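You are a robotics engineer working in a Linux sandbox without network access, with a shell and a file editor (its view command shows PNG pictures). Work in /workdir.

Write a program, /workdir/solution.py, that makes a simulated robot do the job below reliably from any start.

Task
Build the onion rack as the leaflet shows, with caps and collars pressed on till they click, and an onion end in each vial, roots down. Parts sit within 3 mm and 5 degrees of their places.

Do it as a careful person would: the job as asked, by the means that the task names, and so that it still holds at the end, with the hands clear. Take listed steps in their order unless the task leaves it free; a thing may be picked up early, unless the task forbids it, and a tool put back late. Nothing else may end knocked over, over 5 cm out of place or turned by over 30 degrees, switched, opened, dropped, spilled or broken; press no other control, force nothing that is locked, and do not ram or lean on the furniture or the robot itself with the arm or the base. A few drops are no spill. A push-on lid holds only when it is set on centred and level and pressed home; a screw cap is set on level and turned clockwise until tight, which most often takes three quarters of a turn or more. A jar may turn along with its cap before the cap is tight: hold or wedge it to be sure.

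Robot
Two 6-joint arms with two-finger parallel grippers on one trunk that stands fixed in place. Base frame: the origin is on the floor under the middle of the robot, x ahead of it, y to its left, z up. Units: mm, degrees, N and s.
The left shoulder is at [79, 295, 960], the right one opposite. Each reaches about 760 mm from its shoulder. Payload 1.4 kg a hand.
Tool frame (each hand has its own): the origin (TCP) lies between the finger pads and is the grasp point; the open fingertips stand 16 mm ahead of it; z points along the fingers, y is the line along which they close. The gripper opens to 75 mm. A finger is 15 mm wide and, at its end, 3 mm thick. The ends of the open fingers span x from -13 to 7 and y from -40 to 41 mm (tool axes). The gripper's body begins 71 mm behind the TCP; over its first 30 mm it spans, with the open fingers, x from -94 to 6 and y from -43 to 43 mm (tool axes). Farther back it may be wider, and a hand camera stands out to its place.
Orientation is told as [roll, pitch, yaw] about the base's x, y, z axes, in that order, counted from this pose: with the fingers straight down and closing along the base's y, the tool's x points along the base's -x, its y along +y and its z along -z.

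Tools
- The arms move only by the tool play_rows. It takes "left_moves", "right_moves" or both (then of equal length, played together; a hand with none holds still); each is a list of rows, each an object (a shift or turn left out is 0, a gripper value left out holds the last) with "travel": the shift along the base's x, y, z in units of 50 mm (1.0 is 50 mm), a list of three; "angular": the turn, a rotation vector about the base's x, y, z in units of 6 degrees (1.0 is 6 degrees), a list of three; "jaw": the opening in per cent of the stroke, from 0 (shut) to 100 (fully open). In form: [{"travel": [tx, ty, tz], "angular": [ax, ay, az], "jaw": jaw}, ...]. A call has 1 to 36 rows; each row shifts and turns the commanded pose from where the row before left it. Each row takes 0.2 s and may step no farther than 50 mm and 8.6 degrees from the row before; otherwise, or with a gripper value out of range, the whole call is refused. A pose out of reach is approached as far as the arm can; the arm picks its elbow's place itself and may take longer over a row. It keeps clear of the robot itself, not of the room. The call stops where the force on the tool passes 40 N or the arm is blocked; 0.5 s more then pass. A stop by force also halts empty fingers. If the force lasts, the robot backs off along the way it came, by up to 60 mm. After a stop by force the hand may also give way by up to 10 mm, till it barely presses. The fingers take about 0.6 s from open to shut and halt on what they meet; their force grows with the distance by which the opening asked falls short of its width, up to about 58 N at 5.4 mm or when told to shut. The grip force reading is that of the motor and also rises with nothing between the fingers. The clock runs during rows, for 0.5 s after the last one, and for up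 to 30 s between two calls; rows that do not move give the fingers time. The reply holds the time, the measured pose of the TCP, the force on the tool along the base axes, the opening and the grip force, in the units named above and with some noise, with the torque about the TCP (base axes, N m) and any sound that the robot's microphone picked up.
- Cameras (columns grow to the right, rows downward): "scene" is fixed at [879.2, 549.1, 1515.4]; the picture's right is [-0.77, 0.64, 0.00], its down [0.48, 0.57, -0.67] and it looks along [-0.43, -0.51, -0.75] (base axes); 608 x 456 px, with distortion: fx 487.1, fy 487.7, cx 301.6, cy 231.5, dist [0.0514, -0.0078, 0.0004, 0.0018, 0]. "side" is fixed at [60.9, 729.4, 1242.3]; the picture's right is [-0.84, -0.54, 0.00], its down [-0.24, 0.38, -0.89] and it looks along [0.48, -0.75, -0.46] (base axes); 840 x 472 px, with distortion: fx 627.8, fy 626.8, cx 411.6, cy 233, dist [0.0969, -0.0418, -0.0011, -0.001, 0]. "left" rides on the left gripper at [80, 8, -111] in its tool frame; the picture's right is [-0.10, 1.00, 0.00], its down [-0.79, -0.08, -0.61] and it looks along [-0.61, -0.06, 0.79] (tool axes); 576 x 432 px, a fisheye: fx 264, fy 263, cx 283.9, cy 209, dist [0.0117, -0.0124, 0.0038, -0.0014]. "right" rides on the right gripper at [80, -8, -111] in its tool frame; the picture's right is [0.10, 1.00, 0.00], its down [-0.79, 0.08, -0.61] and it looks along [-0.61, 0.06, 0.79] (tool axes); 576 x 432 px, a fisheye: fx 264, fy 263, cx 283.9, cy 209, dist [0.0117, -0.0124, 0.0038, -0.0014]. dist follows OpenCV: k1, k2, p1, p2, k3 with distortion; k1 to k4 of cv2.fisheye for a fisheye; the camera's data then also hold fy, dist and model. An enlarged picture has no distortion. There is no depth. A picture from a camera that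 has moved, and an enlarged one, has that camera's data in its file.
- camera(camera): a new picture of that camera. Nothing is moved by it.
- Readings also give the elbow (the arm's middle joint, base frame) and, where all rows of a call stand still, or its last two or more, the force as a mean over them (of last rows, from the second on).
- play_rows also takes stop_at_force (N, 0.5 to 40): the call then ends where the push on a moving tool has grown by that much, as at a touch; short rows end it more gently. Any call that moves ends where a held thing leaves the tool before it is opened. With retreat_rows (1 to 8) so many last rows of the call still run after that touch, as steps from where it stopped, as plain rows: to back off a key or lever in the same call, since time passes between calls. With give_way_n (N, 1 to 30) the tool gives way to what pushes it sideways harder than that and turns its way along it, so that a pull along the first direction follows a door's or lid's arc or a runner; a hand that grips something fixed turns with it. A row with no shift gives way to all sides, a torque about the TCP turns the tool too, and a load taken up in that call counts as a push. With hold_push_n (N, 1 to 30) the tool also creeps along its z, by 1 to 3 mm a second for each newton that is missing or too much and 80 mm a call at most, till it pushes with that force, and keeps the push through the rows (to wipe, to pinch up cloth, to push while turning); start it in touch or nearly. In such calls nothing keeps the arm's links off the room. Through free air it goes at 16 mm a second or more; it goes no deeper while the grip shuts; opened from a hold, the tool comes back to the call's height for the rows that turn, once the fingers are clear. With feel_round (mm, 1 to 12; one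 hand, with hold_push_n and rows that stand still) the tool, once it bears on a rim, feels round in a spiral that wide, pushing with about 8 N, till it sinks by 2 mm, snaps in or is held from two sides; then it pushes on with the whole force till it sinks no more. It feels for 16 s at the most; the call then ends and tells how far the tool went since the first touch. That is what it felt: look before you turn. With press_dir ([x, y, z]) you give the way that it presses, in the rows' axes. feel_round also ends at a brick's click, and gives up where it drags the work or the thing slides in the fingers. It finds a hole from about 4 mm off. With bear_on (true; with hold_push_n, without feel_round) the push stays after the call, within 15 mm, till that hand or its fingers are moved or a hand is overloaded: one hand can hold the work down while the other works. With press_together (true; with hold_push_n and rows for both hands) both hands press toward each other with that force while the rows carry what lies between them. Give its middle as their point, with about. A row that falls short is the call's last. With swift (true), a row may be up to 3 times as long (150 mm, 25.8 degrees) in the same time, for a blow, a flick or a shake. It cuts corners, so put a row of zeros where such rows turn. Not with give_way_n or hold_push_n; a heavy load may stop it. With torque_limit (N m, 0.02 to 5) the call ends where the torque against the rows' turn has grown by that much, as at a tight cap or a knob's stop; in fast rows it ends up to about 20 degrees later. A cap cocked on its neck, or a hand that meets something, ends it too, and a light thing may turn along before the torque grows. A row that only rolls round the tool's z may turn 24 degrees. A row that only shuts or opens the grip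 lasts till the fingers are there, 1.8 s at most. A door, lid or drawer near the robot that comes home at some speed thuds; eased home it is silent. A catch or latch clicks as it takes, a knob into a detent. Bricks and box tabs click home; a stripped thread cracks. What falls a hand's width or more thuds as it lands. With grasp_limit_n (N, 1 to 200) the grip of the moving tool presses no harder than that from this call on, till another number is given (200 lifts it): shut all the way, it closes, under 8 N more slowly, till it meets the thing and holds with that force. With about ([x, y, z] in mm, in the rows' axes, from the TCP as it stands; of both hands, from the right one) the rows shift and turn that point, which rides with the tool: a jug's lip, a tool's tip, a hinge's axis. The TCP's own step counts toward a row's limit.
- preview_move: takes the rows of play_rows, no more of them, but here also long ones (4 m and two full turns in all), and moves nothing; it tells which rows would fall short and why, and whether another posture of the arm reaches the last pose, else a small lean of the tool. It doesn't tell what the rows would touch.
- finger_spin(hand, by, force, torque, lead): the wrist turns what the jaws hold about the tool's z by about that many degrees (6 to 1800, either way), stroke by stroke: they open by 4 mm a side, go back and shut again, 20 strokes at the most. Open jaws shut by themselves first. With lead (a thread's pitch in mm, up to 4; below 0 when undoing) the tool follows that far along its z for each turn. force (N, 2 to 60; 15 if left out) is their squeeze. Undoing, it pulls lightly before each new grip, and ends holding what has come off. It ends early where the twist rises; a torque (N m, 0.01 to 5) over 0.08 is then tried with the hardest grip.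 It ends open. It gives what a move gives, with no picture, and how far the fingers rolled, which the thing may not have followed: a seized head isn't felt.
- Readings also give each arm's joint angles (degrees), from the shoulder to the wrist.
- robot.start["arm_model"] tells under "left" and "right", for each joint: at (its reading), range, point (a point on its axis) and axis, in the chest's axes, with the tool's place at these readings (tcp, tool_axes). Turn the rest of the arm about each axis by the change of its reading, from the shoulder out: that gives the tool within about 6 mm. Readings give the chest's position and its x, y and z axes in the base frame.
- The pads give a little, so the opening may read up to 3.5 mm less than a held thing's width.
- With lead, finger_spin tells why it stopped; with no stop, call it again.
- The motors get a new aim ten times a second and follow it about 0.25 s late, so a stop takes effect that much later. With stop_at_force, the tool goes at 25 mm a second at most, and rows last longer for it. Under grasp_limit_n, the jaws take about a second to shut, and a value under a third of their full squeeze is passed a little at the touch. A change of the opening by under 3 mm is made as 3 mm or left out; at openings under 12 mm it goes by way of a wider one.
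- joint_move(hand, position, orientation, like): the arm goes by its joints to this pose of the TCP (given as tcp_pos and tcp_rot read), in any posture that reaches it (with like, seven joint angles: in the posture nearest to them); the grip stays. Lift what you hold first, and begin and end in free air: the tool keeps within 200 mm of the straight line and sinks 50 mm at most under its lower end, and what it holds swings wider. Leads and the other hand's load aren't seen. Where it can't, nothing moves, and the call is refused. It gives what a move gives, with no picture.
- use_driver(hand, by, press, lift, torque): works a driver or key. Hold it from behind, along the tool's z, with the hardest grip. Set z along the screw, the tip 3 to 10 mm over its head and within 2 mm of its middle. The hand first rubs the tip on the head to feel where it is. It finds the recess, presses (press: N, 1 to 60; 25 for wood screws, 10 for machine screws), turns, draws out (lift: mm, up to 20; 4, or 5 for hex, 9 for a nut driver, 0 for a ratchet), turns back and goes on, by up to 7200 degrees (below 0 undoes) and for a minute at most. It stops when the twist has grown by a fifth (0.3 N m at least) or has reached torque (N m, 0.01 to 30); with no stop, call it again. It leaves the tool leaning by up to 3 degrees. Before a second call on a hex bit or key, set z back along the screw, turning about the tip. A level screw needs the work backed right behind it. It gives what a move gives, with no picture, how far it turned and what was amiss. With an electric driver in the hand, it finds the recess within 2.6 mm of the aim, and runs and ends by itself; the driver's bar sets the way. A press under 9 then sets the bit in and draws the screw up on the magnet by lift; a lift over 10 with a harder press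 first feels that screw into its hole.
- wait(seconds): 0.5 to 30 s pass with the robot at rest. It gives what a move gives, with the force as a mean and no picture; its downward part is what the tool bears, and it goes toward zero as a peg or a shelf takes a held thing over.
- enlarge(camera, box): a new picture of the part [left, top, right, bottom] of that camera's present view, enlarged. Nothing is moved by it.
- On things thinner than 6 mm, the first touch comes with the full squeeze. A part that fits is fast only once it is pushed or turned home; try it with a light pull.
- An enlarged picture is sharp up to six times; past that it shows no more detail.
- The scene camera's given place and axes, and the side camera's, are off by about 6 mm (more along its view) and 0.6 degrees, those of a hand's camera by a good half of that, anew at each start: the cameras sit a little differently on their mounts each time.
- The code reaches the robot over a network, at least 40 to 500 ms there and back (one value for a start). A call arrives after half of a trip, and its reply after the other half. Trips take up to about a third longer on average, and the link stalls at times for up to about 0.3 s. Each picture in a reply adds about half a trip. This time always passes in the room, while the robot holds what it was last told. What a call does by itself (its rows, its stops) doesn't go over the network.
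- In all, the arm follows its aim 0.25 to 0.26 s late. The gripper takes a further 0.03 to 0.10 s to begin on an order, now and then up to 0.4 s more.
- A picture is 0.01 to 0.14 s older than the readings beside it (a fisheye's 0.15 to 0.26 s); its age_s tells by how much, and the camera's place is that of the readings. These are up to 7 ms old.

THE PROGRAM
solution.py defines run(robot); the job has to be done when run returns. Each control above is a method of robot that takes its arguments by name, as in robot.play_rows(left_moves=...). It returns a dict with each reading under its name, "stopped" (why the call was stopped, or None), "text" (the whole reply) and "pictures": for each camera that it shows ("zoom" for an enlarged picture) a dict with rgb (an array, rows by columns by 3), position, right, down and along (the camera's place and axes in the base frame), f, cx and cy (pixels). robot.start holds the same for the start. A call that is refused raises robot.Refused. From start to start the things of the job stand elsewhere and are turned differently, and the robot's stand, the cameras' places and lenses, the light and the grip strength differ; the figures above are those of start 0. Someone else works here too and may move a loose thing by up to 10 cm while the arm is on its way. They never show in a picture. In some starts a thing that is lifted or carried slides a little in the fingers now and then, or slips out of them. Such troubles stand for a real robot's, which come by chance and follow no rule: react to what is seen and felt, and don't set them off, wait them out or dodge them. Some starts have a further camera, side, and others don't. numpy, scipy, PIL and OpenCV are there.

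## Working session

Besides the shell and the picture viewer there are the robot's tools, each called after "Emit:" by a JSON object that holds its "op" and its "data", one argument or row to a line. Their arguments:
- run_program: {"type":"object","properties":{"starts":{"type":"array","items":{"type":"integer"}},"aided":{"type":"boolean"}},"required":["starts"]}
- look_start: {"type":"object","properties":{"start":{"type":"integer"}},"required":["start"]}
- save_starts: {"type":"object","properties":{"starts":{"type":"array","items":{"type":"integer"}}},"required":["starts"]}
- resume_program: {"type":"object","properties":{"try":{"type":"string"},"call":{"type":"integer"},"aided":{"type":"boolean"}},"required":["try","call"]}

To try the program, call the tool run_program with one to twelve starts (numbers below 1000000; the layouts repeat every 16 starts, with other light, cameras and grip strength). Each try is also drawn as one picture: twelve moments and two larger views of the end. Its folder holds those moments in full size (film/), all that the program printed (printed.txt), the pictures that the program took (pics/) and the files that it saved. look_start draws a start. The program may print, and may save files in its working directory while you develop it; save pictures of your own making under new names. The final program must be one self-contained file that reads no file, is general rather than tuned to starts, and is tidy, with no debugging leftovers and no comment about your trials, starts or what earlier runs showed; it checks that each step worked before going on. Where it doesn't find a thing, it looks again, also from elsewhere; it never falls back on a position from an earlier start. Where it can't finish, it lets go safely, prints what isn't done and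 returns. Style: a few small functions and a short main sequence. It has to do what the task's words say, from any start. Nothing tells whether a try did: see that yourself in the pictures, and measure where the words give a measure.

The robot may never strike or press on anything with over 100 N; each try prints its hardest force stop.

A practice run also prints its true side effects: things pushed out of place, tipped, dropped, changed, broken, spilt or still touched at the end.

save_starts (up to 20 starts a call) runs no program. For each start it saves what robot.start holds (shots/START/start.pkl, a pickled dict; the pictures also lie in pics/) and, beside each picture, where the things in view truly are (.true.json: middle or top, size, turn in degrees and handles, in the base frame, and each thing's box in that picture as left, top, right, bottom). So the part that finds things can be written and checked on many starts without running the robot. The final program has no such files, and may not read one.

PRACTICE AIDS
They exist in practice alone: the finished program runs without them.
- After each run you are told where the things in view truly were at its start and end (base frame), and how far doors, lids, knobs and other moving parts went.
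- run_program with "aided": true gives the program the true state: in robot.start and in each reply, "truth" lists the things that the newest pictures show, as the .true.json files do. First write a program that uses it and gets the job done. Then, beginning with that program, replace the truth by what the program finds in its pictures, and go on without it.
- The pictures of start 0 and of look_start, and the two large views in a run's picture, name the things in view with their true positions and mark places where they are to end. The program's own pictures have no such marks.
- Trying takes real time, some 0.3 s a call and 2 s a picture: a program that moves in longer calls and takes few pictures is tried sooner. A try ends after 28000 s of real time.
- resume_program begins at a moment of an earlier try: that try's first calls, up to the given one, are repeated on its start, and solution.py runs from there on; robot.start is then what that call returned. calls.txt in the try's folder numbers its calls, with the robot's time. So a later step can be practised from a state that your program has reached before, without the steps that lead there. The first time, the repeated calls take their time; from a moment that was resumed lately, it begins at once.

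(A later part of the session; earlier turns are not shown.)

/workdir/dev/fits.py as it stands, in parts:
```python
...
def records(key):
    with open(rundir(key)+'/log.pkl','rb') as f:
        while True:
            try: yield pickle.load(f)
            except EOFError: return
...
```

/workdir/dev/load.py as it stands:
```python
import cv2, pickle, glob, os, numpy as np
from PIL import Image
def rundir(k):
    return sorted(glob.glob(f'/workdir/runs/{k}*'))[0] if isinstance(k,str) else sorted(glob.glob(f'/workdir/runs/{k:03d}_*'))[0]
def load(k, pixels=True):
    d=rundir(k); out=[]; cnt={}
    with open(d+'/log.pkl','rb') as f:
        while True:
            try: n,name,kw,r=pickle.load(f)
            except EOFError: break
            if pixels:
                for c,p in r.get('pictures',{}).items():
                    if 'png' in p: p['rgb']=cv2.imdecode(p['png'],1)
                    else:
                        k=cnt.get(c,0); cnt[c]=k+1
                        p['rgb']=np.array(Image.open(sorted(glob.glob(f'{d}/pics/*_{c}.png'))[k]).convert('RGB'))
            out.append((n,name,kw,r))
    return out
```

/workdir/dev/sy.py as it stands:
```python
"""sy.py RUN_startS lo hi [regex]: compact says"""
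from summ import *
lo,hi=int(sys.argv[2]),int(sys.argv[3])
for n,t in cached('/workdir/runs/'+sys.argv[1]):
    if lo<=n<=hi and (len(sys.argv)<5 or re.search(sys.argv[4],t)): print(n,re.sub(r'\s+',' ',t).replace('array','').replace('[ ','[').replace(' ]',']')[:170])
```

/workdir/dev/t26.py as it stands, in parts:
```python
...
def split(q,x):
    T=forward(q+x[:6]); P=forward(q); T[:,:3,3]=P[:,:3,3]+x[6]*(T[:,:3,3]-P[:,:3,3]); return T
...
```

Emit:
{"op": "run_program", "data": {
  "starts": [80,96,112,77,101,109,97,98,99,100,102,103],
  "aided": true
}}

```text
start 80: the program ran to its end; ended at 842 s after 432 calls; force stops 0; side effects: none; picture: runs/027_start80/film.png
truly, at the start (base frame, mm): slate base middle [530.0, -42.0, 754.0], turned -85.0 degrees; square post middle [412.0, 254.0, 780.0], turned -178.0 degrees; square post middle [413.0, -72.0, 780.0], turned -63.0 degrees; vial rail middle [686.0, 40.0, 758.0], turned -96.0 degrees; growing vial middle [402.0, 308.0, 784.0], turned -152.0 degrees; green onion end middle [566.0, -311.0, 759.0], turned -66.0 degrees; growing vial middle [415.0, 102.0, 784.0], turned -112.0 degrees; green onion end middle [583.0, -347.0, 759.0], turned -66.0 degrees; growing vial middle [594.0, 347.0, 784.0], turned -93.0 degrees; green onion end middle [599.0, -383.0, 759.0], turned -66.0 degrees; growing vial middle [523.0, 196.0, 784.0], turned 36.0 degrees; green onion end middle [616.0, -420.0, 759.0], turned -66.0 degrees; post cap middle [508.0, 300.0, 749.0], turned -124.0 degrees; post cap middle [772.0, 238.0, 749.0], turned -21.0 degrees; vial collar middle [419.0, -3.0, 749.0], turned -123.0 degrees; vial collar middle [429.0, -215.0, 749.0], turned -176.0 degrees
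truly, at the end (base frame, mm): slate base middle [530.0, -42.0, 754.0], turned -85.0 degrees; square post middle [519.0, 89.0, 794.0], turned -85.0 degrees; square post middle [541.0, -174.0, 794.0], turned -85.0 degrees; vial rail middle [530.0, -44.0, 818.0], turned -85.0 degrees; growing vial middle [538.0, -127.0, 798.0], turned 149.0 degrees; green onion end middle [521.0, 40.0, 826.0], turned -73.0 degrees; growing vial middle [532.0, -70.0, 798.0], turned -132.0 degrees; green onion end middle [530.0, -14.0, 827.0], turned -69.0 degrees; growing vial middle [528.0, -15.0, 798.0], turned -136.0 degrees; green onion end middle [532.0, -70.0, 827.0], turned -76.0 degrees; growing vial middle [523.0, 41.0, 798.0], turned 13.0 degrees; green onion end middle [539.0, -126.0, 826.0], turned -94.0 degrees; post cap middle [519.0, 89.0, 833.0], turned -169.0 degrees; post cap middle [541.0, -174.0, 833.0], turned -65.0 degrees; vial collar middle [523.0, 41.0, 845.0], turned -107.0 degrees; vial collar middle [532.0, -70.0, 845.0], turned -148.0 degrees
The rack is built.

start 96: the program ran to its end; ended at 892 s after 398 calls; force stops 0; side effects: on rail is still touched; picture: runs/027_start96/film.png
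truly, at the start (base frame, mm): slate base middle [530.0, -42.0, 754.0], turned -85.0 degrees; square post middle [412.0, 254.0, 780.0], turned -178.0 degrees; square post middle [413.0, -72.0, 780.0], turned -63.0 degrees; vial rail middle [686.0, 41.0, 758.0], turned -96.0 degrees; growing vial middle [402.0, 308.0, 784.0], turned -152.0 degrees; green onion end middle [566.0, -310.0, 759.0], turned -66.0 degrees; growing vial middle [415.0, 102.0, 784.0], turned -112.0 degrees; green onion end middle [583.0, -347.0, 759.0], turned -66.0 degrees; growing vial middle [594.0, 347.0, 784.0], turned -93.0 degrees; green onion end middle [600.0, -383.0, 759.0], turned -66.0 degrees; growing vial middle [523.0, 196.0, 784.0], turned 36.0 degrees; green onion end middle [616.0, -420.0, 759.0], turned -66.0 degrees; post cap middle [508.0, 300.0, 749.0], turned -124.0 degrees; post cap middle [772.0, 239.0, 749.0], turned -21.0 degrees; vial collar middle [419.0, -3.0, 749.0], turned -123.0 degrees; vial collar middle [429.0, -215.0, 749.0], turned -176.0 degrees
truly, at the end (base frame, mm): slate base middle [530.0, -42.0, 754.0], turned -85.0 degrees; square post middle [519.0, 89.0, 794.0], turned -85.0 degrees; square post middle [541.0, -174.0, 794.0], turned -85.0 degrees; vial rail middle [266.0, -256.0, 982.0], turned -90.0 degrees; growing vial middle [402.0, 308.0, 784.0], turned -152.0 degrees; green onion end middle [566.0, -310.0, 759.0], turned -66.0 degrees; growing vial middle [415.0, 102.0, 784.0], turned -112.0 degrees; green onion end middle [583.0, -347.0, 759.0], turned -66.0 degrees; growing vial middle [594.0, 347.0, 784.0], turned -93.0 degrees; green onion end middle [600.0, -383.0, 759.0], turned -66.0 degrees; growing vial middle [523.0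, 196.0, 784.0], turned 36.0 degrees; green onion end middle [616.0, -420.0, 759.0], turned -66.0 degrees; post cap middle [508.0, 300.0, 749.0], turned -124.0 degrees; post cap middle [772.0, 239.0, 749.0], turned -21.0 degrees; vial collar middle [419.0, -3.0, 749.0], turned -123.0 degrees; vial collar middle [429.0, -215.0, 749.0], turned -176.0 degrees
Looking again: the rail does not go into its place.
Looking again: there is no room to put the rail down.
Looking again: there is no room to put the rail down.
Looking again: there is no room to put the rail down.
Looking again: there is no room to put the rail down.
Looking again: there is no room to put the rail down.
Looking again: there is no room to put the rail down.
Looking again: there is no room to put the rail down.
Looking again: there is no room to put the rail down.
Not done, because not every rail could be put in. Still to be put in: 1 x rail, 2 x cap, 4 x vial, 4 x collar, 4 x onion.

start 112: the program ran to its end; ended at 961 s after 435 calls; force stops 0; side effects: none; picture: runs/027_start112/film.png
truly, at the start (base frame, mm): slate base middle [530.0, -42.0, 754.0], turned -85.0 degrees; square post middle [412.0, 254.0, 780.0], turned -178.0 degrees; square post middle [413.0, -72.0, 780.0], turned -63.0 degrees; vial rail middle [686.0, 40.0, 758.0], turned -96.0 degrees; growing vial middle [402.0, 308.0, 784.0], turned -152.0 degrees; green onion end middle [566.0, -311.0, 759.0], turned -66.0 degrees; growing vial middle [415.0, 102.0, 784.0], turned -112.0 degrees; green onion end middle [583.0, -347.0, 759.0], turned -66.0 degrees; growing vial middle [594.0, 347.0, 784.0], turned -93.0 degrees; green onion end middle [599.0, -383.0, 759.0], turned -66.0 degrees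; growing vial middle [523.0, 196.0, 784.0], turned 36.0 degrees; green onion end middle [616.0, -420.0, 759.0], turned -66.0 degrees; post cap middle [508.0, 300.0, 749.0], turned -124.0 degrees; post cap middle [772.0, 238.0, 749.0], turned -21.0 degrees; vial collar middle [419.0, -3.0, 749.0], turned -123.0 degrees; vial collar middle [429.0, -215.0, 749.0], turned -176.0 degrees
truly, at the end (base frame, mm): slate base middle [530.0, -42.0, 754.0], turned -85.0 degrees; square post middle [519.0, 89.0, 794.0], turned -175.0 degrees; square post middle [541.0, -174.0, 794.0], turned -85.0 degrees; vial rail middle [530.0, -43.0, 818.0], turned -85.0 degrees; growing vial middle [537.0, -126.0, 798.0], turned 111.0 degrees; green onion end middle [521.0, 40.0, 827.0], turned -71.0 degrees; growing vial middle [533.0, -71.0, 798.0], turned -136.0 degrees; green onion end middle [530.0, -14.0, 827.0], turned -90.0 degrees; growing vial middle [528.0, -15.0, 798.0], turned -139.0 degrees; green onion end middle [535.0, -72.0, 827.0], turned -95.0 degrees; growing vial middle [523.0, 41.0, 798.0], turned 17.0 degrees; green onion end middle [536.0, -127.0, 826.0], turned -85.0 degrees; post cap middle [519.0, 89.0, 833.0], turned -169.0 degrees; post cap middle [541.0, -174.0, 833.0], turned -64.0 degrees; vial collar middle [523.0, 41.0, 845.0], turned -104.0 degrees; vial collar middle [533.0, -71.0, 845.0], turned -152.0 degrees
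The rack is built.

start 77: the program ran to its end; ended at 1227 s after 560 calls; force stops 0; side effects: none; picture: runs/027_start77/film.png
truly, at the start (base frame, mm): slate base middle [514.0, -100.0, 754.0], turned 78.0 degrees; square post middle [570.0, 195.0, 780.0], turned -35.0 degrees; square post middle [674.0, 234.0, 780.0], turned 151.0 degrees; vial rail middle [671.0, -71.0, 758.0], turned -90.0 degrees; growing vial middle [395.0, 320.0, 784.0], turned -87.0 degrees; green onion end middle [552.0, -335.0, 759.0], turned -96.0 degrees; growing vial middle [497.0, 116.0, 784.0], turned -60.0 degrees; green onion end middle [548.0, -374.0, 759.0], turned -96.0 degrees; growing vial middle [481.0, 268.0, 784.0], turned -176.0 degrees; green onion end middle [544.0, -414.0, 759.0], turned -96.0 degrees; growing vial middle [500.0, 208.0, 784.0], turned 67.0 degrees; green onion end middle [540.0, -454.0, 759.0], turned -96.0 degrees; post cap middle [650.0, 168.0, 749.0], turned -51.0 degrees; post cap middle [634.0, 115.0, 749.0], turned 92.0 degrees; vial collar middle [426.0, -460.0, 749.0], turned -14.0 degrees; vial collar middle [392.0, -235.0, 749.0], turned 102.0 degrees
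truly, at the end (base frame, mm): slate base middle [513.0, -100.0, 754.0], turned 78.0 degrees; square post middle [541.0, 29.0, 794.0], turned -12.0 degrees; square post middle [486.0, -229.0, 794.0], turned 168.0 degrees; vial rail middle [513.0, -100.0, 818.0], turned -102.0 degrees; growing vial middle [496.0, -183.0, 798.0], turned -90.0 degrees; green onion end middle [496.0, -185.0, 827.0], turned -158.0 degrees; growing vial middle [508.0, -128.0, 798.0], turned -78.0 degrees; green onion end middle [510.0, -130.0, 827.0], turned -146.0 degrees; growing vial middle [520.0, -73.0, 798.0], turned 132.0 degrees; green onion end middle [518.0, -72.0, 826.0], turned -124.0 degrees; growing vial middle [531.0, -19.0, 798.0], turned 70.0 degrees; green onion end middle [531.0, -17.0, 826.0], turned -89.0 degrees; post cap middle [486.0, -229.0, 833.0], turned -61.0 degrees; post cap middle [541.0, 29.0, 833.0], turned 78.0 degrees; vial collar middle [495.0, -183.0, 845.0], turned 22.0 degrees; vial collar middle [520.0, -73.0, 845.0], turned 139.0 degrees
Looking again: the rack is not where it was seen.
Looking again: the collar is not where it was seen.
The rack is built.

start 101: the program ran to its end; ended at 1091 s after 515 calls; force stops 0; side effects: none; picture: runs/027_start101/film.png
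truly, at the start (base frame, mm): slate base middle [553.0, -55.0, 754.0], turned -96.0 degrees; square post middle [365.0, 12.0, 780.0], turned -158.0 degrees; square post middle [401.0, 169.0, 780.0], turned -149.0 degrees; vial rail middle [669.0, -17.0, 758.0], turned -86.0 degrees; growing vial middle [433.0, 358.0, 784.0], turned -54.0 degrees; green onion end middle [588.0, -259.0, 759.0], turned -90.0 degrees; growing vial middle [457.0, 268.0, 784.0], turned -100.0 degrees; green onion end middle [588.0, -299.0, 759.0], turned -90.0 degrees; growing vial middle [530.0, 283.0, 784.0], turned -86.0 degrees; green onion end middle [588.0, -339.0, 759.0], turned -90.0 degrees; growing vial middle [624.0, 252.0, 784.0], turned 49.0 degrees; green onion end middle [588.0, -379.0, 759.0], turned -90.0 degrees; post cap middle [550.0, 173.0, 749.0], turned -147.0 degrees; post cap middle [616.0, 178.0, 749.0], turned -44.0 degrees; vial collar middle [443.0, -176.0, 749.0], turned -137.0 degrees; vial collar middle [629.0, -486.0, 749.0], turned -112.0 degrees
truly, at the end (base frame, mm): slate base middle [553.0, -55.0, 754.0], turned -96.0 degrees; square post middle [539.0, -186.0, 794.0], turned 174.0 degrees; square post middle [567.0, 76.0, 794.0], turned -96.0 degrees; vial rail middle [553.0, -55.0, 818.0], turned -96.0 degrees; growing vial middle [544.0, -139.0, 798.0], turned -73.0 degrees; green onion end middle [553.0, -82.0, 827.0], turned -82.0 degrees; growing vial middle [550.0, -83.0, 798.0], turned -124.0 degrees; green onion end middle [562.0, 29.0, 827.0], turned -70.0 degrees; growing vial middle [562.0, 29.0, 798.0], turned -117.0 degrees; green onion end middle [559.0, -27.0, 827.0], turned -86.0 degrees; growing vial middle [556.0, -27.0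, 798.0], turned 21.0 degrees; green onion end middle [546.0, -141.0, 827.0], turned -152.0 degrees; post cap middle [567.0, 76.0, 833.0], turned -162.0 degrees; post cap middle [539.0, -186.0, 833.0], turned -78.0 degrees; vial collar middle [556.0, -27.0, 845.0], turned -111.0 degrees; vial collar middle [562.0, 29.0, 845.0], turned -29.0 degrees
The rack is built.

start 109: the program ran to its end; ended at 1087 s after 520 calls; force stops 0; side effects: none; picture: runs/027_start109/film.png
truly, at the start (base frame, mm): slate base middle [513.0, -101.0, 754.0], turned 78.0 degrees; square post middle [570.0, 195.0, 780.0], turned -35.0 degrees; square post middle [674.0, 234.0, 780.0], turned 151.0 degrees; vial rail middle [671.0, -71.0, 758.0], turned -90.0 degrees; growing vial middle [395.0, 319.0, 784.0], turned -87.0 degrees; green onion end middle [552.0, -335.0, 759.0], turned -96.0 degrees; growing vial middle [497.0, 116.0, 784.0], turned -60.0 degrees; green onion end middle [548.0, -375.0, 759.0], turned -96.0 degrees; growing vial middle [481.0, 268.0, 784.0], turned -176.0 degrees; green onion end middle [544.0, -414.0, 759.0], turned -96.0 degrees; growing vial middle [500.0, 208.0, 784.0], turned 67.0 degrees; green onion end middle [539.0, -454.0, 759.0], turned -96.0 degrees; post cap middle [650.0, 168.0, 749.0], turned -51.0 degrees; post cap middle [634.0, 115.0, 749.0], turned 92.0 degrees; vial collar middle [426.0, -461.0, 749.0], turned -14.0 degrees; vial collar middle [392.0, -235.0, 749.0], turned 102.0 degrees
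truly, at the end (base frame, mm): slate base middle [513.0, -101.0, 754.0], turned 78.0 degrees; square post middle [542.0, 29.0, 794.0], turned -12.0 degrees; square post middle [486.0, -229.0, 794.0], turned 168.0 degrees; vial rail middle [513.0, -100.0, 818.0], turned -102.0 degrees; growing vial middle [496.0, -183.0, 798.0], turned -98.0 degrees; green onion end middle [509.0, -127.0, 826.0], turned -147.0 degrees; growing vial middle [508.0, -128.0, 798.0], turned -92.0 degrees; green onion end middle [522.0, -74.0, 827.0], turned -119.0 degrees; growing vial middle [520.0, -74.0, 798.0], turned 125.0 degrees; green onion end middle [496.0, -181.0, 827.0], turned -159.0 degrees; growing vial middle [532.0, -19.0, 798.0], turned 77.0 degrees; green onion end middle [532.0, -17.0, 826.0], turned -101.0 degrees; post cap middle [486.0, -229.0, 833.0], turned -62.0 degrees; post cap middle [542.0, 29.0, 833.0], turned 80.0 degrees; vial collar middle [496.0, -183.0, 845.0], turned 21.0 degrees; vial collar middle [520.0, -74.0, 845.0], turned 137.0 degrees
Looking again: the rack is not where it was seen.
The rack is built.

start 97: the program ran to its end; ended at 1107 s after 595 calls; force stops 0; side effects: none; picture: runs/027_start97/film.png
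truly, at the start (base frame, mm): slate base middle [424.0, -92.0, 754.0], turned -92.0 degrees; square post middle [339.0, 47.0, 780.0], turned 41.0 degrees; square post middle [731.0, 237.0, 780.0], turned -31.0 degrees; vial rail middle [573.0, -65.0, 758.0], turned -83.0 degrees; growing vial middle [282.0, 286.0, 784.0], turned 29.0 degrees; green onion end middle [451.0, -314.0, 759.0], turned -70.0 degrees; growing vial middle [375.0, 159.0, 784.0], turned -76.0 degrees; green onion end middle [465.0, -352.0, 759.0], turned -70.0 degrees; growing vial middle [310.0, 207.0, 784.0], turned -111.0 degrees; green onion end middle [479.0, -390.0, 759.0], turned -70.0 degrees; growing vial middle [465.0, 192.0, 784.0], turned -117.0 degrees; green onion end middle [492.0, -427.0, 759.0], turned -70.0 degrees; post cap middle [500.0, 96.0, 749.0], turned 82.0 degrees; post cap middle [592.0, 151.0, 749.0], turned -53.0 degrees; vial collar middle [476.0, -536.0, 749.0], turned 23.0 degrees; vial collar middle [603.0, -313.0, 749.0], turned -73.0 degrees
truly, at the end (base frame, mm): slate base middle [424.0, -92.0, 754.0], turned -92.0 degrees; square post middle [420.0, -225.0, 794.0], turned -2.0 degrees; square post middle [429.0, 39.0, 794.0], turned -2.0 degrees; vial rail middle [424.0, -93.0, 818.0], turned -92.0 degrees; growing vial middle [422.0, -176.0, 798.0], turned 36.0 degrees; green onion end middle [426.0, -7.0, 827.0], turned -94.0 degrees; growing vial middle [426.0, -64.0, 798.0], turned -99.0 degrees; green onion end middle [426.0, -64.0, 826.0], turned -110.0 degrees; growing vial middle [423.0, -120.0, 798.0], turned -142.0 degrees; green onion end middle [421.0, -121.0, 827.0], turned -114.0 degrees; growing vial middle [427.0, -9.0, 798.0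], turned -143.0 degrees; green onion end middle [424.0, -176.0, 826.0], turned -3.0 degrees; post cap middle [429.0, 39.0, 833.0], turned 59.0 degrees; post cap middle [420.0, -225.0, 833.0], turned -105.0 degrees; vial collar middle [423.0, -120.0, 845.0], turned 36.0 degrees; vial collar middle [426.0, -64.0, 845.0], turned -35.0 degrees
Looking again: the vial is not where it was seen.
Looking again: the rack is not where it was seen.
Looking again: the right arm was stopped on its way.
The rack is built.

start 98: the program ran to its end; ended at 994 s after 496 calls; force stops 0; side effects: none; picture: runs/027_start98/film.png
truly, at the start (base frame, mm): slate base middle [457.0, -144.0, 754.0], turned 85.0 degrees; square post middle [415.0, 171.0, 780.0], turned -16.0 degrees; square post middle [657.0, 204.0, 780.0], turned 155.0 degrees; vial rail middle [574.0, -146.0, 758.0], turned -96.0 degrees; growing vial middle [377.0, 249.0, 784.0], turned 163.0 degrees; green onion end middle [553.0, -363.0, 759.0], turned -75.0 degrees; growing vial middle [486.0, 166.0, 784.0], turned -72.0 degrees; green onion end middle [564.0, -402.0, 759.0], turned -75.0 degrees; growing vial middle [525.0, 241.0, 784.0], turned -104.0 degrees; green onion end middle [574.0, -441.0, 759.0], turned -75.0 degrees; growing vial middle [399.0, 74.0, 784.0], turned -79.0 degrees; green onion end middle [584.0, -479.0, 759.0], turned -75.0 degrees; post cap middle [660.0, 130.0, 749.0], turned 124.0 degrees; post cap middle [556.0, 64.0, 749.0], turned -47.0 degrees; vial collar middle [335.0, -198.0, 749.0], turned -135.0 degrees; vial collar middle [307.0, -380.0, 749.0], turned 105.0 degrees
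truly, at the end (base frame, mm): slate base middle [457.0, -144.0, 754.0], turned 85.0 degrees; square post middle [469.0, -13.0, 794.0], turned -5.0 degrees; square post middle [444.0, -276.0, 794.0], turned 85.0 degrees; vial rail middle [456.0, -144.0, 818.0], turned -96.0 degrees; growing vial middle [449.0, -228.0, 798.0], turned 138.0 degrees; green onion end middle [466.0, -59.0, 827.0], turned -85.0 degrees; growing vial middle [460.0, -116.0, 798.0], turned -96.0 degrees; green onion end middle [458.0, -114.0, 827.0], turned -96.0 degrees; growing vial middle [465.0, -61.0, 798.0], turned -139.0 degrees; green onion end middle [456.0, -173.0, 827.0], turned -101.0 degrees; growing vial middle [454.0, -172.0, 798.0], turned -115.0 degrees; green onion end middle [450.0, -230.0, 826.0], turned -145.0 degrees; post cap middle [444.0, -276.0, 833.0], turned 69.0 degrees; post cap middle [469.0, -13.0, 833.0], turned -53.0 degrees; vial collar middle [465.0, -61.0, 845.0], turned -120.0 degrees; vial collar middle [454.0, -172.0, 845.0], turned 163.0 degrees
Looking again: the rail slipped out of the fingers.
The rack is built.

start 99: the program ran to its end; ended at 1192 s after 575 calls; force stops 0; side effects: none; picture: runs/027_start99/film.png
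truly, at the start (base frame, mm): slate base middle [483.0, -128.0, 754.0], turned -92.0 degrees; square post middle [401.0, -80.0, 780.0], turned 170.0 degrees; square post middle [650.0, 217.0, 780.0], turned 99.0 degrees; vial rail middle [611.0, -86.0, 758.0], turned 94.0 degrees; growing vial middle [351.0, 276.0, 784.0], turned -133.0 degrees; green onion end middle [588.0, -384.0, 759.0], turned -91.0 degrees; growing vial middle [355.0, 56.0, 784.0], turned -64.0 degrees; green onion end middle [587.0, -424.0, 759.0], turned -91.0 degrees; growing vial middle [390.0, 163.0, 784.0], turned 159.0 degrees; green onion end middle [586.0, -464.0, 759.0], turned -91.0 degrees; growing vial middle [452.0, 159.0, 784.0], turned 176.0 degrees; green onion end middle [585.0, -504.0, 759.0], turned -91.0 degrees; post cap middle [523.0, 117.0, 749.0], turned 87.0 degrees; post cap middle [707.0, 156.0, 749.0], turned 95.0 degrees; vial collar middle [474.0, -534.0, 749.0], turned -103.0 degrees; vial collar middle [461.0, -407.0, 749.0], turned -41.0 degrees
truly, at the end (base frame, mm): slate base middle [483.0, -128.0, 754.0], turned -92.0 degrees; square post middle [479.0, -259.0, 794.0], turned 178.0 degrees; square post middle [488.0, 5.0, 794.0], turned 88.0 degrees; vial rail middle [483.0, -127.0, 818.0], turned 88.0 degrees; growing vial middle [481.0, -212.0, 798.0], turned 174.0 degrees; green onion end middle [481.0, -156.0, 826.0], turned -142.0 degrees; growing vial middle [483.0, -155.0, 798.0], turned -100.0 degrees; green onion end middle [487.0, -100.0, 827.0], turned -152.0 degrees; growing vial middle [485.0, -99.0, 798.0], turned 136.0 degrees; green onion end middle [487.0, -43.0, 826.0], turned -139.0 degrees; growing vial middle [487.0, -43.0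, 798.0], turned 154.0 degrees; green onion end middle [482.0, -213.0, 827.0], turned -126.0 degrees; post cap middle [488.0, 5.0, 833.0], turned 96.0 degrees; post cap middle [479.0, -259.0, 833.0], turned 53.0 degrees; vial collar middle [483.0, -155.0, 845.0], turned -54.0 degrees; vial collar middle [487.0, -43.0, 845.0], turned 7.0 degrees
Looking again: the fingers did not close properly on the onion.
The rack is built.

start 100: the program ran to its end; ended at 984 s after 476 calls; force stops 0; side effects: none; picture: runs/027_start100/film.png
truly, at the start (base frame, mm): slate base middle [420.0, -120.0, 754.0], turned -88.0 degrees; square post middle [480.0, 180.0, 780.0], turned -178.0 degrees; square post middle [465.0, 245.0, 780.0], turned 133.0 degrees; vial rail middle [567.0, -196.0, 758.0], turned -80.0 degrees; growing vial middle [281.0, 253.0, 784.0], turned -83.0 degrees; green onion end middle [498.0, -406.0, 759.0], turned -82.0 degrees; growing vial middle [327.0, 195.0, 784.0], turned -31.0 degrees; green onion end middle [503.0, -446.0, 759.0], turned -82.0 degrees; growing vial middle [400.0, 199.0, 784.0], turned -60.0 degrees; green onion end middle [508.0, -486.0, 759.0], turned -82.0 degrees; growing vial middle [531.0, 29.0, 784.0], turned -163.0 degrees; green onion end middle [514.0, -525.0, 759.0], turned -82.0 degrees; post cap middle [501.0, 113.0, 749.0], turned 58.0 degrees; post cap middle [569.0, 177.0, 749.0], turned -16.0 degrees; vial collar middle [305.0, -256.0, 749.0], turned 63.0 degrees; vial collar middle [292.0, -347.0, 749.0], turned 12.0 degrees
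truly, at the end (base frame, mm): slate base middle [420.0, -120.0, 754.0], turned -88.0 degrees; square post middle [415.0, 12.0, 794.0], turned 92.0 degrees; square post middle [425.0, -252.0, 794.0], turned 92.0 degrees; vial rail middle [419.0, -120.0, 818.0], turned -88.0 degrees; growing vial middle [423.0, -204.0, 798.0], turned -125.0 degrees; green onion end middle [419.0, -35.0, 827.0], turned -89.0 degrees; growing vial middle [421.0, -148.0, 798.0], turned -71.0 degrees; green onion end middle [419.0, -94.0, 826.0], turned -109.0 degrees; growing vial middle [417.0, -36.0, 798.0], turned -93.0 degrees; green onion end middle [424.0, -148.0, 827.0], turned -99.0 degrees; growing vial middle [419.0, -92.0, 798.0], turned 180.0 degrees; green onion end middle [425.0, -204.0, 826.0], turned -125.0 degrees; post cap middle [425.0, -252.0, 833.0], turned 41.0 degrees; post cap middle [415.0, 12.0, 833.0], turned -40.0 degrees; vial collar middle [417.0, -36.0, 845.0], turned 85.0 degrees; vial collar middle [421.0, -148.0, 845.0], turned 89.0 degrees
Looking again: the collar is not where it was seen.
The rack is built.

start 102: the program ran to its end; ended at 1018 s after 451 calls; force stops 0; side effects: none; picture: runs/027_start102/film.png
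truly, at the start (base frame, mm): slate base middle [451.0, -42.0, 754.0], turned -83.0 degrees; square post middle [529.0, 159.0, 780.0], turned 46.0 degrees; square post middle [345.0, 71.0, 780.0], turned -121.0 degrees; vial rail middle [577.0, -88.0, 758.0], turned -96.0 degrees; growing vial middle [278.0, 288.0, 784.0], turned -142.0 degrees; green onion end middle [497.0, -314.0, 759.0], turned -84.0 degrees; growing vial middle [325.0, 212.0, 784.0], turned -78.0 degrees; green onion end middle [502.0, -354.0, 759.0], turned -84.0 degrees; growing vial middle [456.0, 304.0, 784.0], turned -88.0 degrees; green onion end middle [506.0, -394.0, 759.0], turned -84.0 degrees; growing vial middle [303.0, 133.0, 784.0], turned -45.0 degrees; green onion end middle [511.0, -433.0, 759.0], turned -84.0 degrees; post cap middle [453.0, 228.0, 749.0], turned -61.0 degrees; post cap middle [544.0, 226.0, 749.0], turned -143.0 degrees; vial collar middle [402.0, -246.0, 749.0], turned 5.0 degrees; vial collar middle [348.0, -58.0, 749.0], turned 44.0 degrees
truly, at the end (base frame, mm): slate base middle [451.0, -42.0, 754.0], turned -83.0 degrees; square post middle [435.0, 88.0, 794.0], turned 97.0 degrees; square post middle [468.0, -174.0, 794.0], turned -173.0 degrees; vial rail middle [452.0, -43.0, 818.0], turned -83.0 degrees; growing vial middle [462.0, -126.0, 798.0], turned -176.0 degrees; green onion end middle [442.0, 42.0, 826.0], turned -79.0 degrees; growing vial middle [448.0, -15.0, 798.0], turned -92.0 degrees; green onion end middle [451.0, -14.0, 827.0], turned -82.0 degrees; growing vial middle [441.0, 40.0, 798.0], turned -120.0 degrees; green onion end middle [454.0, -70.0, 826.0], turned -88.0 degrees; growing vial middle [456.0, -70.0, 798.0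], turned -80.0 degrees; green onion end middle [461.0, -126.0, 826.0], turned -90.0 degrees; post cap middle [435.0, 88.0, 833.0], turned -73.0 degrees; post cap middle [468.0, -174.0, 833.0], turned 157.0 degrees; vial collar middle [456.0, -70.0, 845.0], turned 61.0 degrees; vial collar middle [441.0, 40.0, 845.0], turned 72.0 degrees
Looking again: the cap is not where it was seen.
The rack is built.

start 103: the program ran to its end; ended at 796 s after 418 calls; force stops 0; side effects: none; picture: runs/027_start103/film.png
truly, at the start (base frame, mm): slate base middle [459.0, 18.0, 754.0], turned -100.0 degrees; square post middle [303.0, 427.0, 780.0], turned 153.0 degrees; square post middle [408.0, 215.0, 780.0], turned -46.0 degrees; vial rail middle [589.0, 2.0, 758.0], turned -83.0 degrees; growing vial middle [350.0, 266.0, 784.0], turned -59.0 degrees; green onion end middle [538.0, -208.0, 759.0], turned -90.0 degrees; growing vial middle [427.0, 294.0, 784.0], turned -64.0 degrees; green onion end middle [538.0, -248.0, 759.0], turned -90.0 degrees; growing vial middle [489.0, 414.0, 784.0], turned -113.0 degrees; green onion end middle [538.0, -288.0, 759.0], turned -90.0 degrees; growing vial middle [636.0, 208.0, 784.0], turned 46.0 degrees; green onion end middle [538.0, -328.0, 759.0], turned -90.0 degrees; post cap middle [554.0, 214.0, 749.0], turned 92.0 degrees; post cap middle [705.0, 283.0, 749.0], turned 160.0 degrees; vial collar middle [387.0, -403.0, 749.0], turned -17.0 degrees; vial collar middle [366.0, -263.0, 749.0], turned -101.0 degrees
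truly, at the end (base frame, mm): slate base middle [458.0, 18.0, 754.0], turned -100.0 degrees; square post middle [436.0, -112.0, 794.0], turned 171.0 degrees; square post middle [481.0, 148.0, 794.0], turned -10.0 degrees; vial rail middle [458.0, 18.0, 818.0], turned -100.0 degrees; growing vial middle [464.0, 46.0, 798.0], turned -98.0 degrees; green onion end middle [446.0, -67.0, 827.0], turned -155.0 degrees; growing vial middle [473.0, 101.0, 798.0], turned -100.0 degrees; green onion end middle [466.0, 45.0, 827.0], turned -128.0 degrees; growing vial middle [454.0, -9.0, 798.0], turned -177.0 degrees; green onion end middle [472.0, 100.0, 826.0], turned -94.0 degrees; growing vial middle [444.0, -65.0, 798.0], turned 7.0 degrees; green onion end middle [454.0, -7.0, 826.0], turned -123.0 degrees; post cap middle [481.0, 148.0, 833.0], turned 72.0 degrees; post cap middle [436.0, -112.0, 833.0], turned 111.0 degrees; vial collar middle [444.0, -65.0, 845.0], turned 22.0 degrees; vial collar middle [454.0, -9.0, 845.0], turned -63.0 degrees
The rack is built.
```

```bash
cd /workdir/dev; export OMP_NUM_THREADS=1 OPENBLAS_NUM_THREADS=1; python3 sy.py 027_start96 103 165 | cut -c1-190 | head -22; python3 summ.py 027 | cut -c1-230
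```

```text
103  CHECK post 0.81 [-0.8 0.2 1.4 0.3 -0.7 0.4] true (([0.5, -0.5, 0.]), 0) calls 1 ok
103 PLAN rail right final [687 42 758] -> [532 -41 812] cost 77.6 pitch 42>42 hold [-125.5 10.1 16.8] t=158 cpu 0
112  picked: moved [-0.8 -2.1 -2.9] share 0.80 gap 50.2 load [3.6 0. 2.5] true (([-0.3, 2. , -1.5]), 3)
114  sight load 0.85 [2.2 1. 2.2 0.1 0.1 -1.] rack 0.81 [-2. -1.1 0.4] tilt 1 true (([-0.7, 0.2, 0.7]), 2)
116  sight load 0.78 [-0.1 0. 0.1 -0. 0.1 -0.] rack 0.81 [-0.3 0.1 -0.4] tilt 0 true (([-1.2, -0.2, -0.1]), 1)
119  enter False h 18.4 [1.9 1.3 16.8 0.6 -0.6 0.2] F [-0.8, -0.5, 4.2] gap 50.2 clicks 0 true (([1.1, 2. , 20.]), 1)
123  sight load 0.81 [-0.5 0.1 -0.9 -0.3 0.5 0.3] rack 0.81 [0.1 0.4 0.9] tilt 1 true (([-1.3, -0.6, 1.1]), 1)
125  sight load 0.82 [0.2 -0. -0.2 0.1 -0.1 0.2] rack 0.80 [-0.2 -0.3 -0.9] tilt 1 true (([-0.9, -0.2, 0.7]), 1)
128  enter False h 21.2 [6.1 -1.6 18.9 -0.5 -1.6 0.3] F [-1.4, -0.4, 5.6] gap 50.2 clicks 0 true (([6.2, -0.9, 19.9]), 2)
132  sight load 0.82 [-0.1 -0. 0.1 0.1 0. 0.] rack 0.83 [0.1 -0.1 0.7] tilt 0 true (([-0.5, -0.9, 0.3]), 0)
134  sight load 0.83 [0.1 -0. -0.1 -0.1 0. -0.1] rack 0.82 [-0.5 0. -1.3] tilt 0 true (([-0.6, -0.1, -0.2]), 1)
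137  enter False h 21.8 [6.9 -0.1 19.9 -0.3 -2. 0.1] F [-3.1, -0.9, 5.6] gap 50.2 clicks 0 true (([6.1, 0.2, 21.]), 2)
141  sight load 0.82 [-0. 0.1 0.1 0. -0. 0.] rack 0.82 [0.9 -0.3 1.3] tilt 0 true (([-0.7, -0.7, 0.5]), 0)
143  sight load 0.82 [-0. -0.1 0. -0. 0. -0.] rack 0.81 [-0.8 -0.4 -1.1] tilt 0 true (([-1. , -1.1, 0.5]), 1)
146  enter False h 18.8 [1.9 4.1 15.9 1.1 -0.6 0.5] F [-1.2, 0.3, 4.1] gap 50.2 clicks 0 true (([1.1, 3.9, 18.]), 2)
150  sight load 0.78 [-0.6 0.1 -0.7 -0.6 0.3 0.1] rack 0.81 [0.5 0.4 1.] tilt 1 true (([-1.2, -0.9, 0.5]), 1)
152  sight load 0.82 [-0. 0.1 0.1 0.1 -0. 0.1] rack 0.81 [-0.5 -0. -1.2] tilt 1 true (([-0.9, -0.7, 0.1]), 1)
155  enter False h 21.9 [7.1 0.4 19.8 -0.2 -2.3 0.3] F [-1.3, -0.4, 5.6] gap 50.2 clicks 0 true (([6.1, 0.4, 21.]), 2)
157 TROUBLE the rail does not go into its place
== tart100
231 vial r p33>33 pk.88 g30 s.75/.67(-5,-4,1;8) E!67.1 s.75/.67(-3,-2,0;9) E S ok.90
327 collar r p3>3 !330:the_collar_is_not_where_it_was_see
358 collar r p3>3 pk.81 g32 s.75/.73(-0,-1,-0;8) E!6.6 s.74/.71(0,-1,-0;7) E P
== tart101
269 collar r p24>24 pk.77 g32 s.75/.77() E!7.7 s.74/.76() E!7.2 s.74/.72() E P
308 collar r p30>30 pk.75 g32 s.79/.80(1,-1,-0;8) E!8.4 s.79/.77(0,-0,-1;9) E P
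== tart102
124 cap l p18>18 !127:the_cap_is_not_where_it_was_seen
== tart103
== tart109
167 vial l p27>27 pk.87 g31 !177:the_rack_is_not_where_it_was_seen s.74/.39(-7,2,1;9) down(-4,5,0;0)
== tart112
146 cap l p54>54 pk.87 g22 s.98/.63(-2,2,1;1) E!7.9 s.97/.66(-2,0,1;1) E P
== start77
146 cap l p51>51 pk.80 g22 s.97/.61(-1,3,1;0) E!8.3 s.97/.65(0,0,-0;0) E P
176 vial l p27>27 pk.88 g31 !186:the_rack_is_not_where_it_was_seen s.74/.38(-4,1,-0;8) down(-4,6,0;0)
361 collar r p30>30 !363:the_collar_is_not_where_it_was_see
== start80
146 cap l p54>54 pk.86 g22 s.96/.65(-4,3,1;0) E!7.2 s.96/.69(-0,-1,-1;1) E P
== start96
103 rail r p42>42 pk.80 g50 s.78/.81(-1,-0,-0;1) E!18.4 s.82/.80(-1,-0,1;1) E!21.2 s.83/.82(-1,-0,-0;1) E!21.8 s.82/.81(-1,-1,0;1) E!18.8 s.82/.81(-1,-1,0;1) E!21.9 !157:the_rail_does_not_go_into_its_plac !187:there_is_no_room_to_
== start97
228 vial l p75>75 !233:the_vial_is_not_where_it_was_seen
274 vial r p39>39 pk.88 g30 !284:the_rack_is_not_where_it_was_seen s.76/.14(5,56,-98;0) down(1,0,0;0)
410 collar r p6>6 pk.78 g32 !419:stopped_in_row_5_(right_hand):_the !419:the_right_arm_was_stopped_on_its_w down(-1,-1,-0;0)
457 collar r p12>12 pk.79 g32 s.75/.62(1,0,-0;9) E!6.8 s.74/.58(2,0,-3;10) E!9.5 s.71/.60(2,0,-3;11) E!9.0 s.73/.61(1,0,0;9) E P
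== start98
103 rail r p18>18 !112:stopped_in_row_5_(right_hand):_the !112:the_rail_slipped_out_of_the_finger
205 vial r p18>18 pk.83 g29 s.65/.82(-0,1,-9;10) E!73.9 s.78/.86(-2,1,-1;10) E S ok.90
297 collar r p15>15 pk.77 g32 s.67/.72() E!6.4 s.68/.68() E P
== start99
209 vial r p27>27 pk.84 g30 s.72/.69(1,1,0;8) E S!13.0 s.73/.65(0,-0,0;7) E S ok.91
262 collar r p18>18 pk.80 g31 s.71/.76(1,-0,-0;8) E!6.4 s.70/.73(0,-1,1;10) E P
313 collar r p12>12 pk.77 g32 s.72/.64(-4,55,-24;0) E!7.1 s.70/.60(-4,55,-26;0) E!7.1 s.71/.61(-1,51,-26;0) E P
496 onion r* p24>24 !506:the_fingers_did_not_close_properly
```

```bash
cd /workdir/dev; export OMP_NUM_THREADS=1 OPENBLAS_NUM_THREADS=1; cat > t53.py <<'E'
"""true errors of the rail's two peg holes (across, along, height) per call"""
from fits import *
for x in sys.argv[1:]:
    key,calls=x.split(':'); lo,hi=map(int,calls.split('-')); print(x)
    for n,name,kw,r in records(key):
        if n>hi: break
        if name=='play_rows' and n>=lo:
            s='left' if 'left_moves' in kw else 'right'
            R=[t for t in r['truth'] if 'rail' in t['name']][0]; B=[t for t in r['truth'] if 'base' in t['name']][0]
            if n==lo or n==lo+1 and 0: print({k:v for k,v in R.items() if k!='box'})
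            print(n,len(kw[s+'_moves']),np.round(np.array(R['centre'])-B['centre']-[0,0,64]),'yaw',R['yaw'],B['yaw'],'tilt',R['tilt'],'tcp',r[s+'_tcp_pos'],r[s+'_tcp_rot'],'F',r[s+'_ft_force'])
E
python3 t53.py 027_start96:115-137
```

```text
027_start96:115-137
{'name': 'vial rail', 'centre': [531.0, -43.0, 858.0], 'size': [304.0, 50.0, 12.0], 'yaw': -86.0, 'tilt': 1, 'foot_top_z': [852.0, 865.0]}
115 4 [ 1. -1. 40.] yaw -86.0 -85.0 tilt 1 tcp [535.3, -171.4, 872.3] [1.7, -42.2, 3.6] F [-0.9, -0.4, -0.8]
117 4 [ 1. -1. 32.] yaw -86.0 -85.0 tilt 0 tcp [534.2, -169.4, 864.0] [1.5, -41.6, 3.7] F [-0.6, 0.1, 1.3]
118 3 [ 0. -1. 29.] yaw -86.0 -85.0 tilt 0 tcp [533.8, -169.7, 860.5] [1.2, -41.7, 4.2] F [-4.9, -1.5, 0.3]
119 8 [ 1.  2. 20.] yaw -86.0 -85.0 tilt 1 tcp [534.3, -167.3, 848.1] [2.2, -42.2, 3.7] F [-0.8, -0.5, 4.2]
120 2 [ 1.  2. 20.] yaw -86.0 -85.0 tilt 1 tcp [535.4, -167.9, 849.6] [2.7, -42.4, 3.2] F [-2.6, 0.0, -3.0]
121 5 [-1.  1. 30.] yaw -86.0 -85.0 tilt 1 tcp [533.8, -169.0, 860.5] [2.6, -41.6, 3.2] F [-0.9, 0.6, -4.4]
122 6 [-2.  0. 51.] yaw -86.0 -85.0 tilt 1 tcp [532.9, -168.0, 882.1] [1.5, -41.3, 4.2] F [-0.4, -0.2, -4.4]
124 4 [ 1.  0. 46.] yaw -86.0 -85.0 tilt 1 tcp [534.6, -168.6, 876.9] [1.1, -42.9, 4.2] F [1.1, 0.0, 1.9]
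126 5 [-3.  0. 29.] yaw -86.0 -85.0 tilt 1 tcp [530.7, -168.0, 861.1] [0.6, -41.6, 4.9] F [-0.9, 0.1, 1.0]
127 3 [-1.  0. 27.] yaw -85.0 -85.0 tilt 0 tcp [533.1, -170.2, 859.4] [0.6, -42.0, 4.7] F [0.5, 1.2, 1.0]
128 8 [ 6. -1. 20.] yaw -85.0 -85.0 tilt 2 tcp [539.8, -172.3, 852.4] [-0.1, -43.4, 5.3] F [-1.4, -0.4, 5.6]
129 2 [ 7. -1. 23.] yaw -85.0 -85.0 tilt 1 tcp [542.0, -171.5, 855.8] [0.3, -43.5, 5.1] F [-3.5, -0.8, -3.7]
130 5 [ 6. -2. 31.] yaw -85.0 -85.0 tilt 1 tcp [541.4, -172.6, 865.0] [0.2, -43.0, 5.1] F [-0.3, 1.2, -3.4]
131 6 [-1. -2. 50.] yaw -86.0 -85.0 tilt 0 tcp [532.9, -169.4, 882.8] [1.0, -42.2, 4.6] F [0.9, -1.1, -3.8]
133 4 [ 0.  0. 47.] yaw -86.0 -85.0 tilt 1 tcp [533.5, -168.2, 878.2] [1.4, -42.6, 4.3] F [0.5, -0.2, 1.8]
135 5 [-5. -1. 27.] yaw -86.0 -85.0 tilt 1 tcp [528.9, -169.2, 859.2] [0.7, -41.6, 4.6] F [0.2, 0.0, 0.5]
136 3 [-4. -1. 25.] yaw -85.0 -85.0 tilt 0 tcp [530.2, -169.8, 857.0] [0.9, -41.9, 4.7] F [0.3, 0.4, 1.0]
137 8 [ 4.  0. 21.] yaw -85.0 -85.0 tilt 2 tcp [537.8, -171.0, 852.2] [0.2, -44.0, 5.0] F [-3.1, -0.9, 5.6]
```

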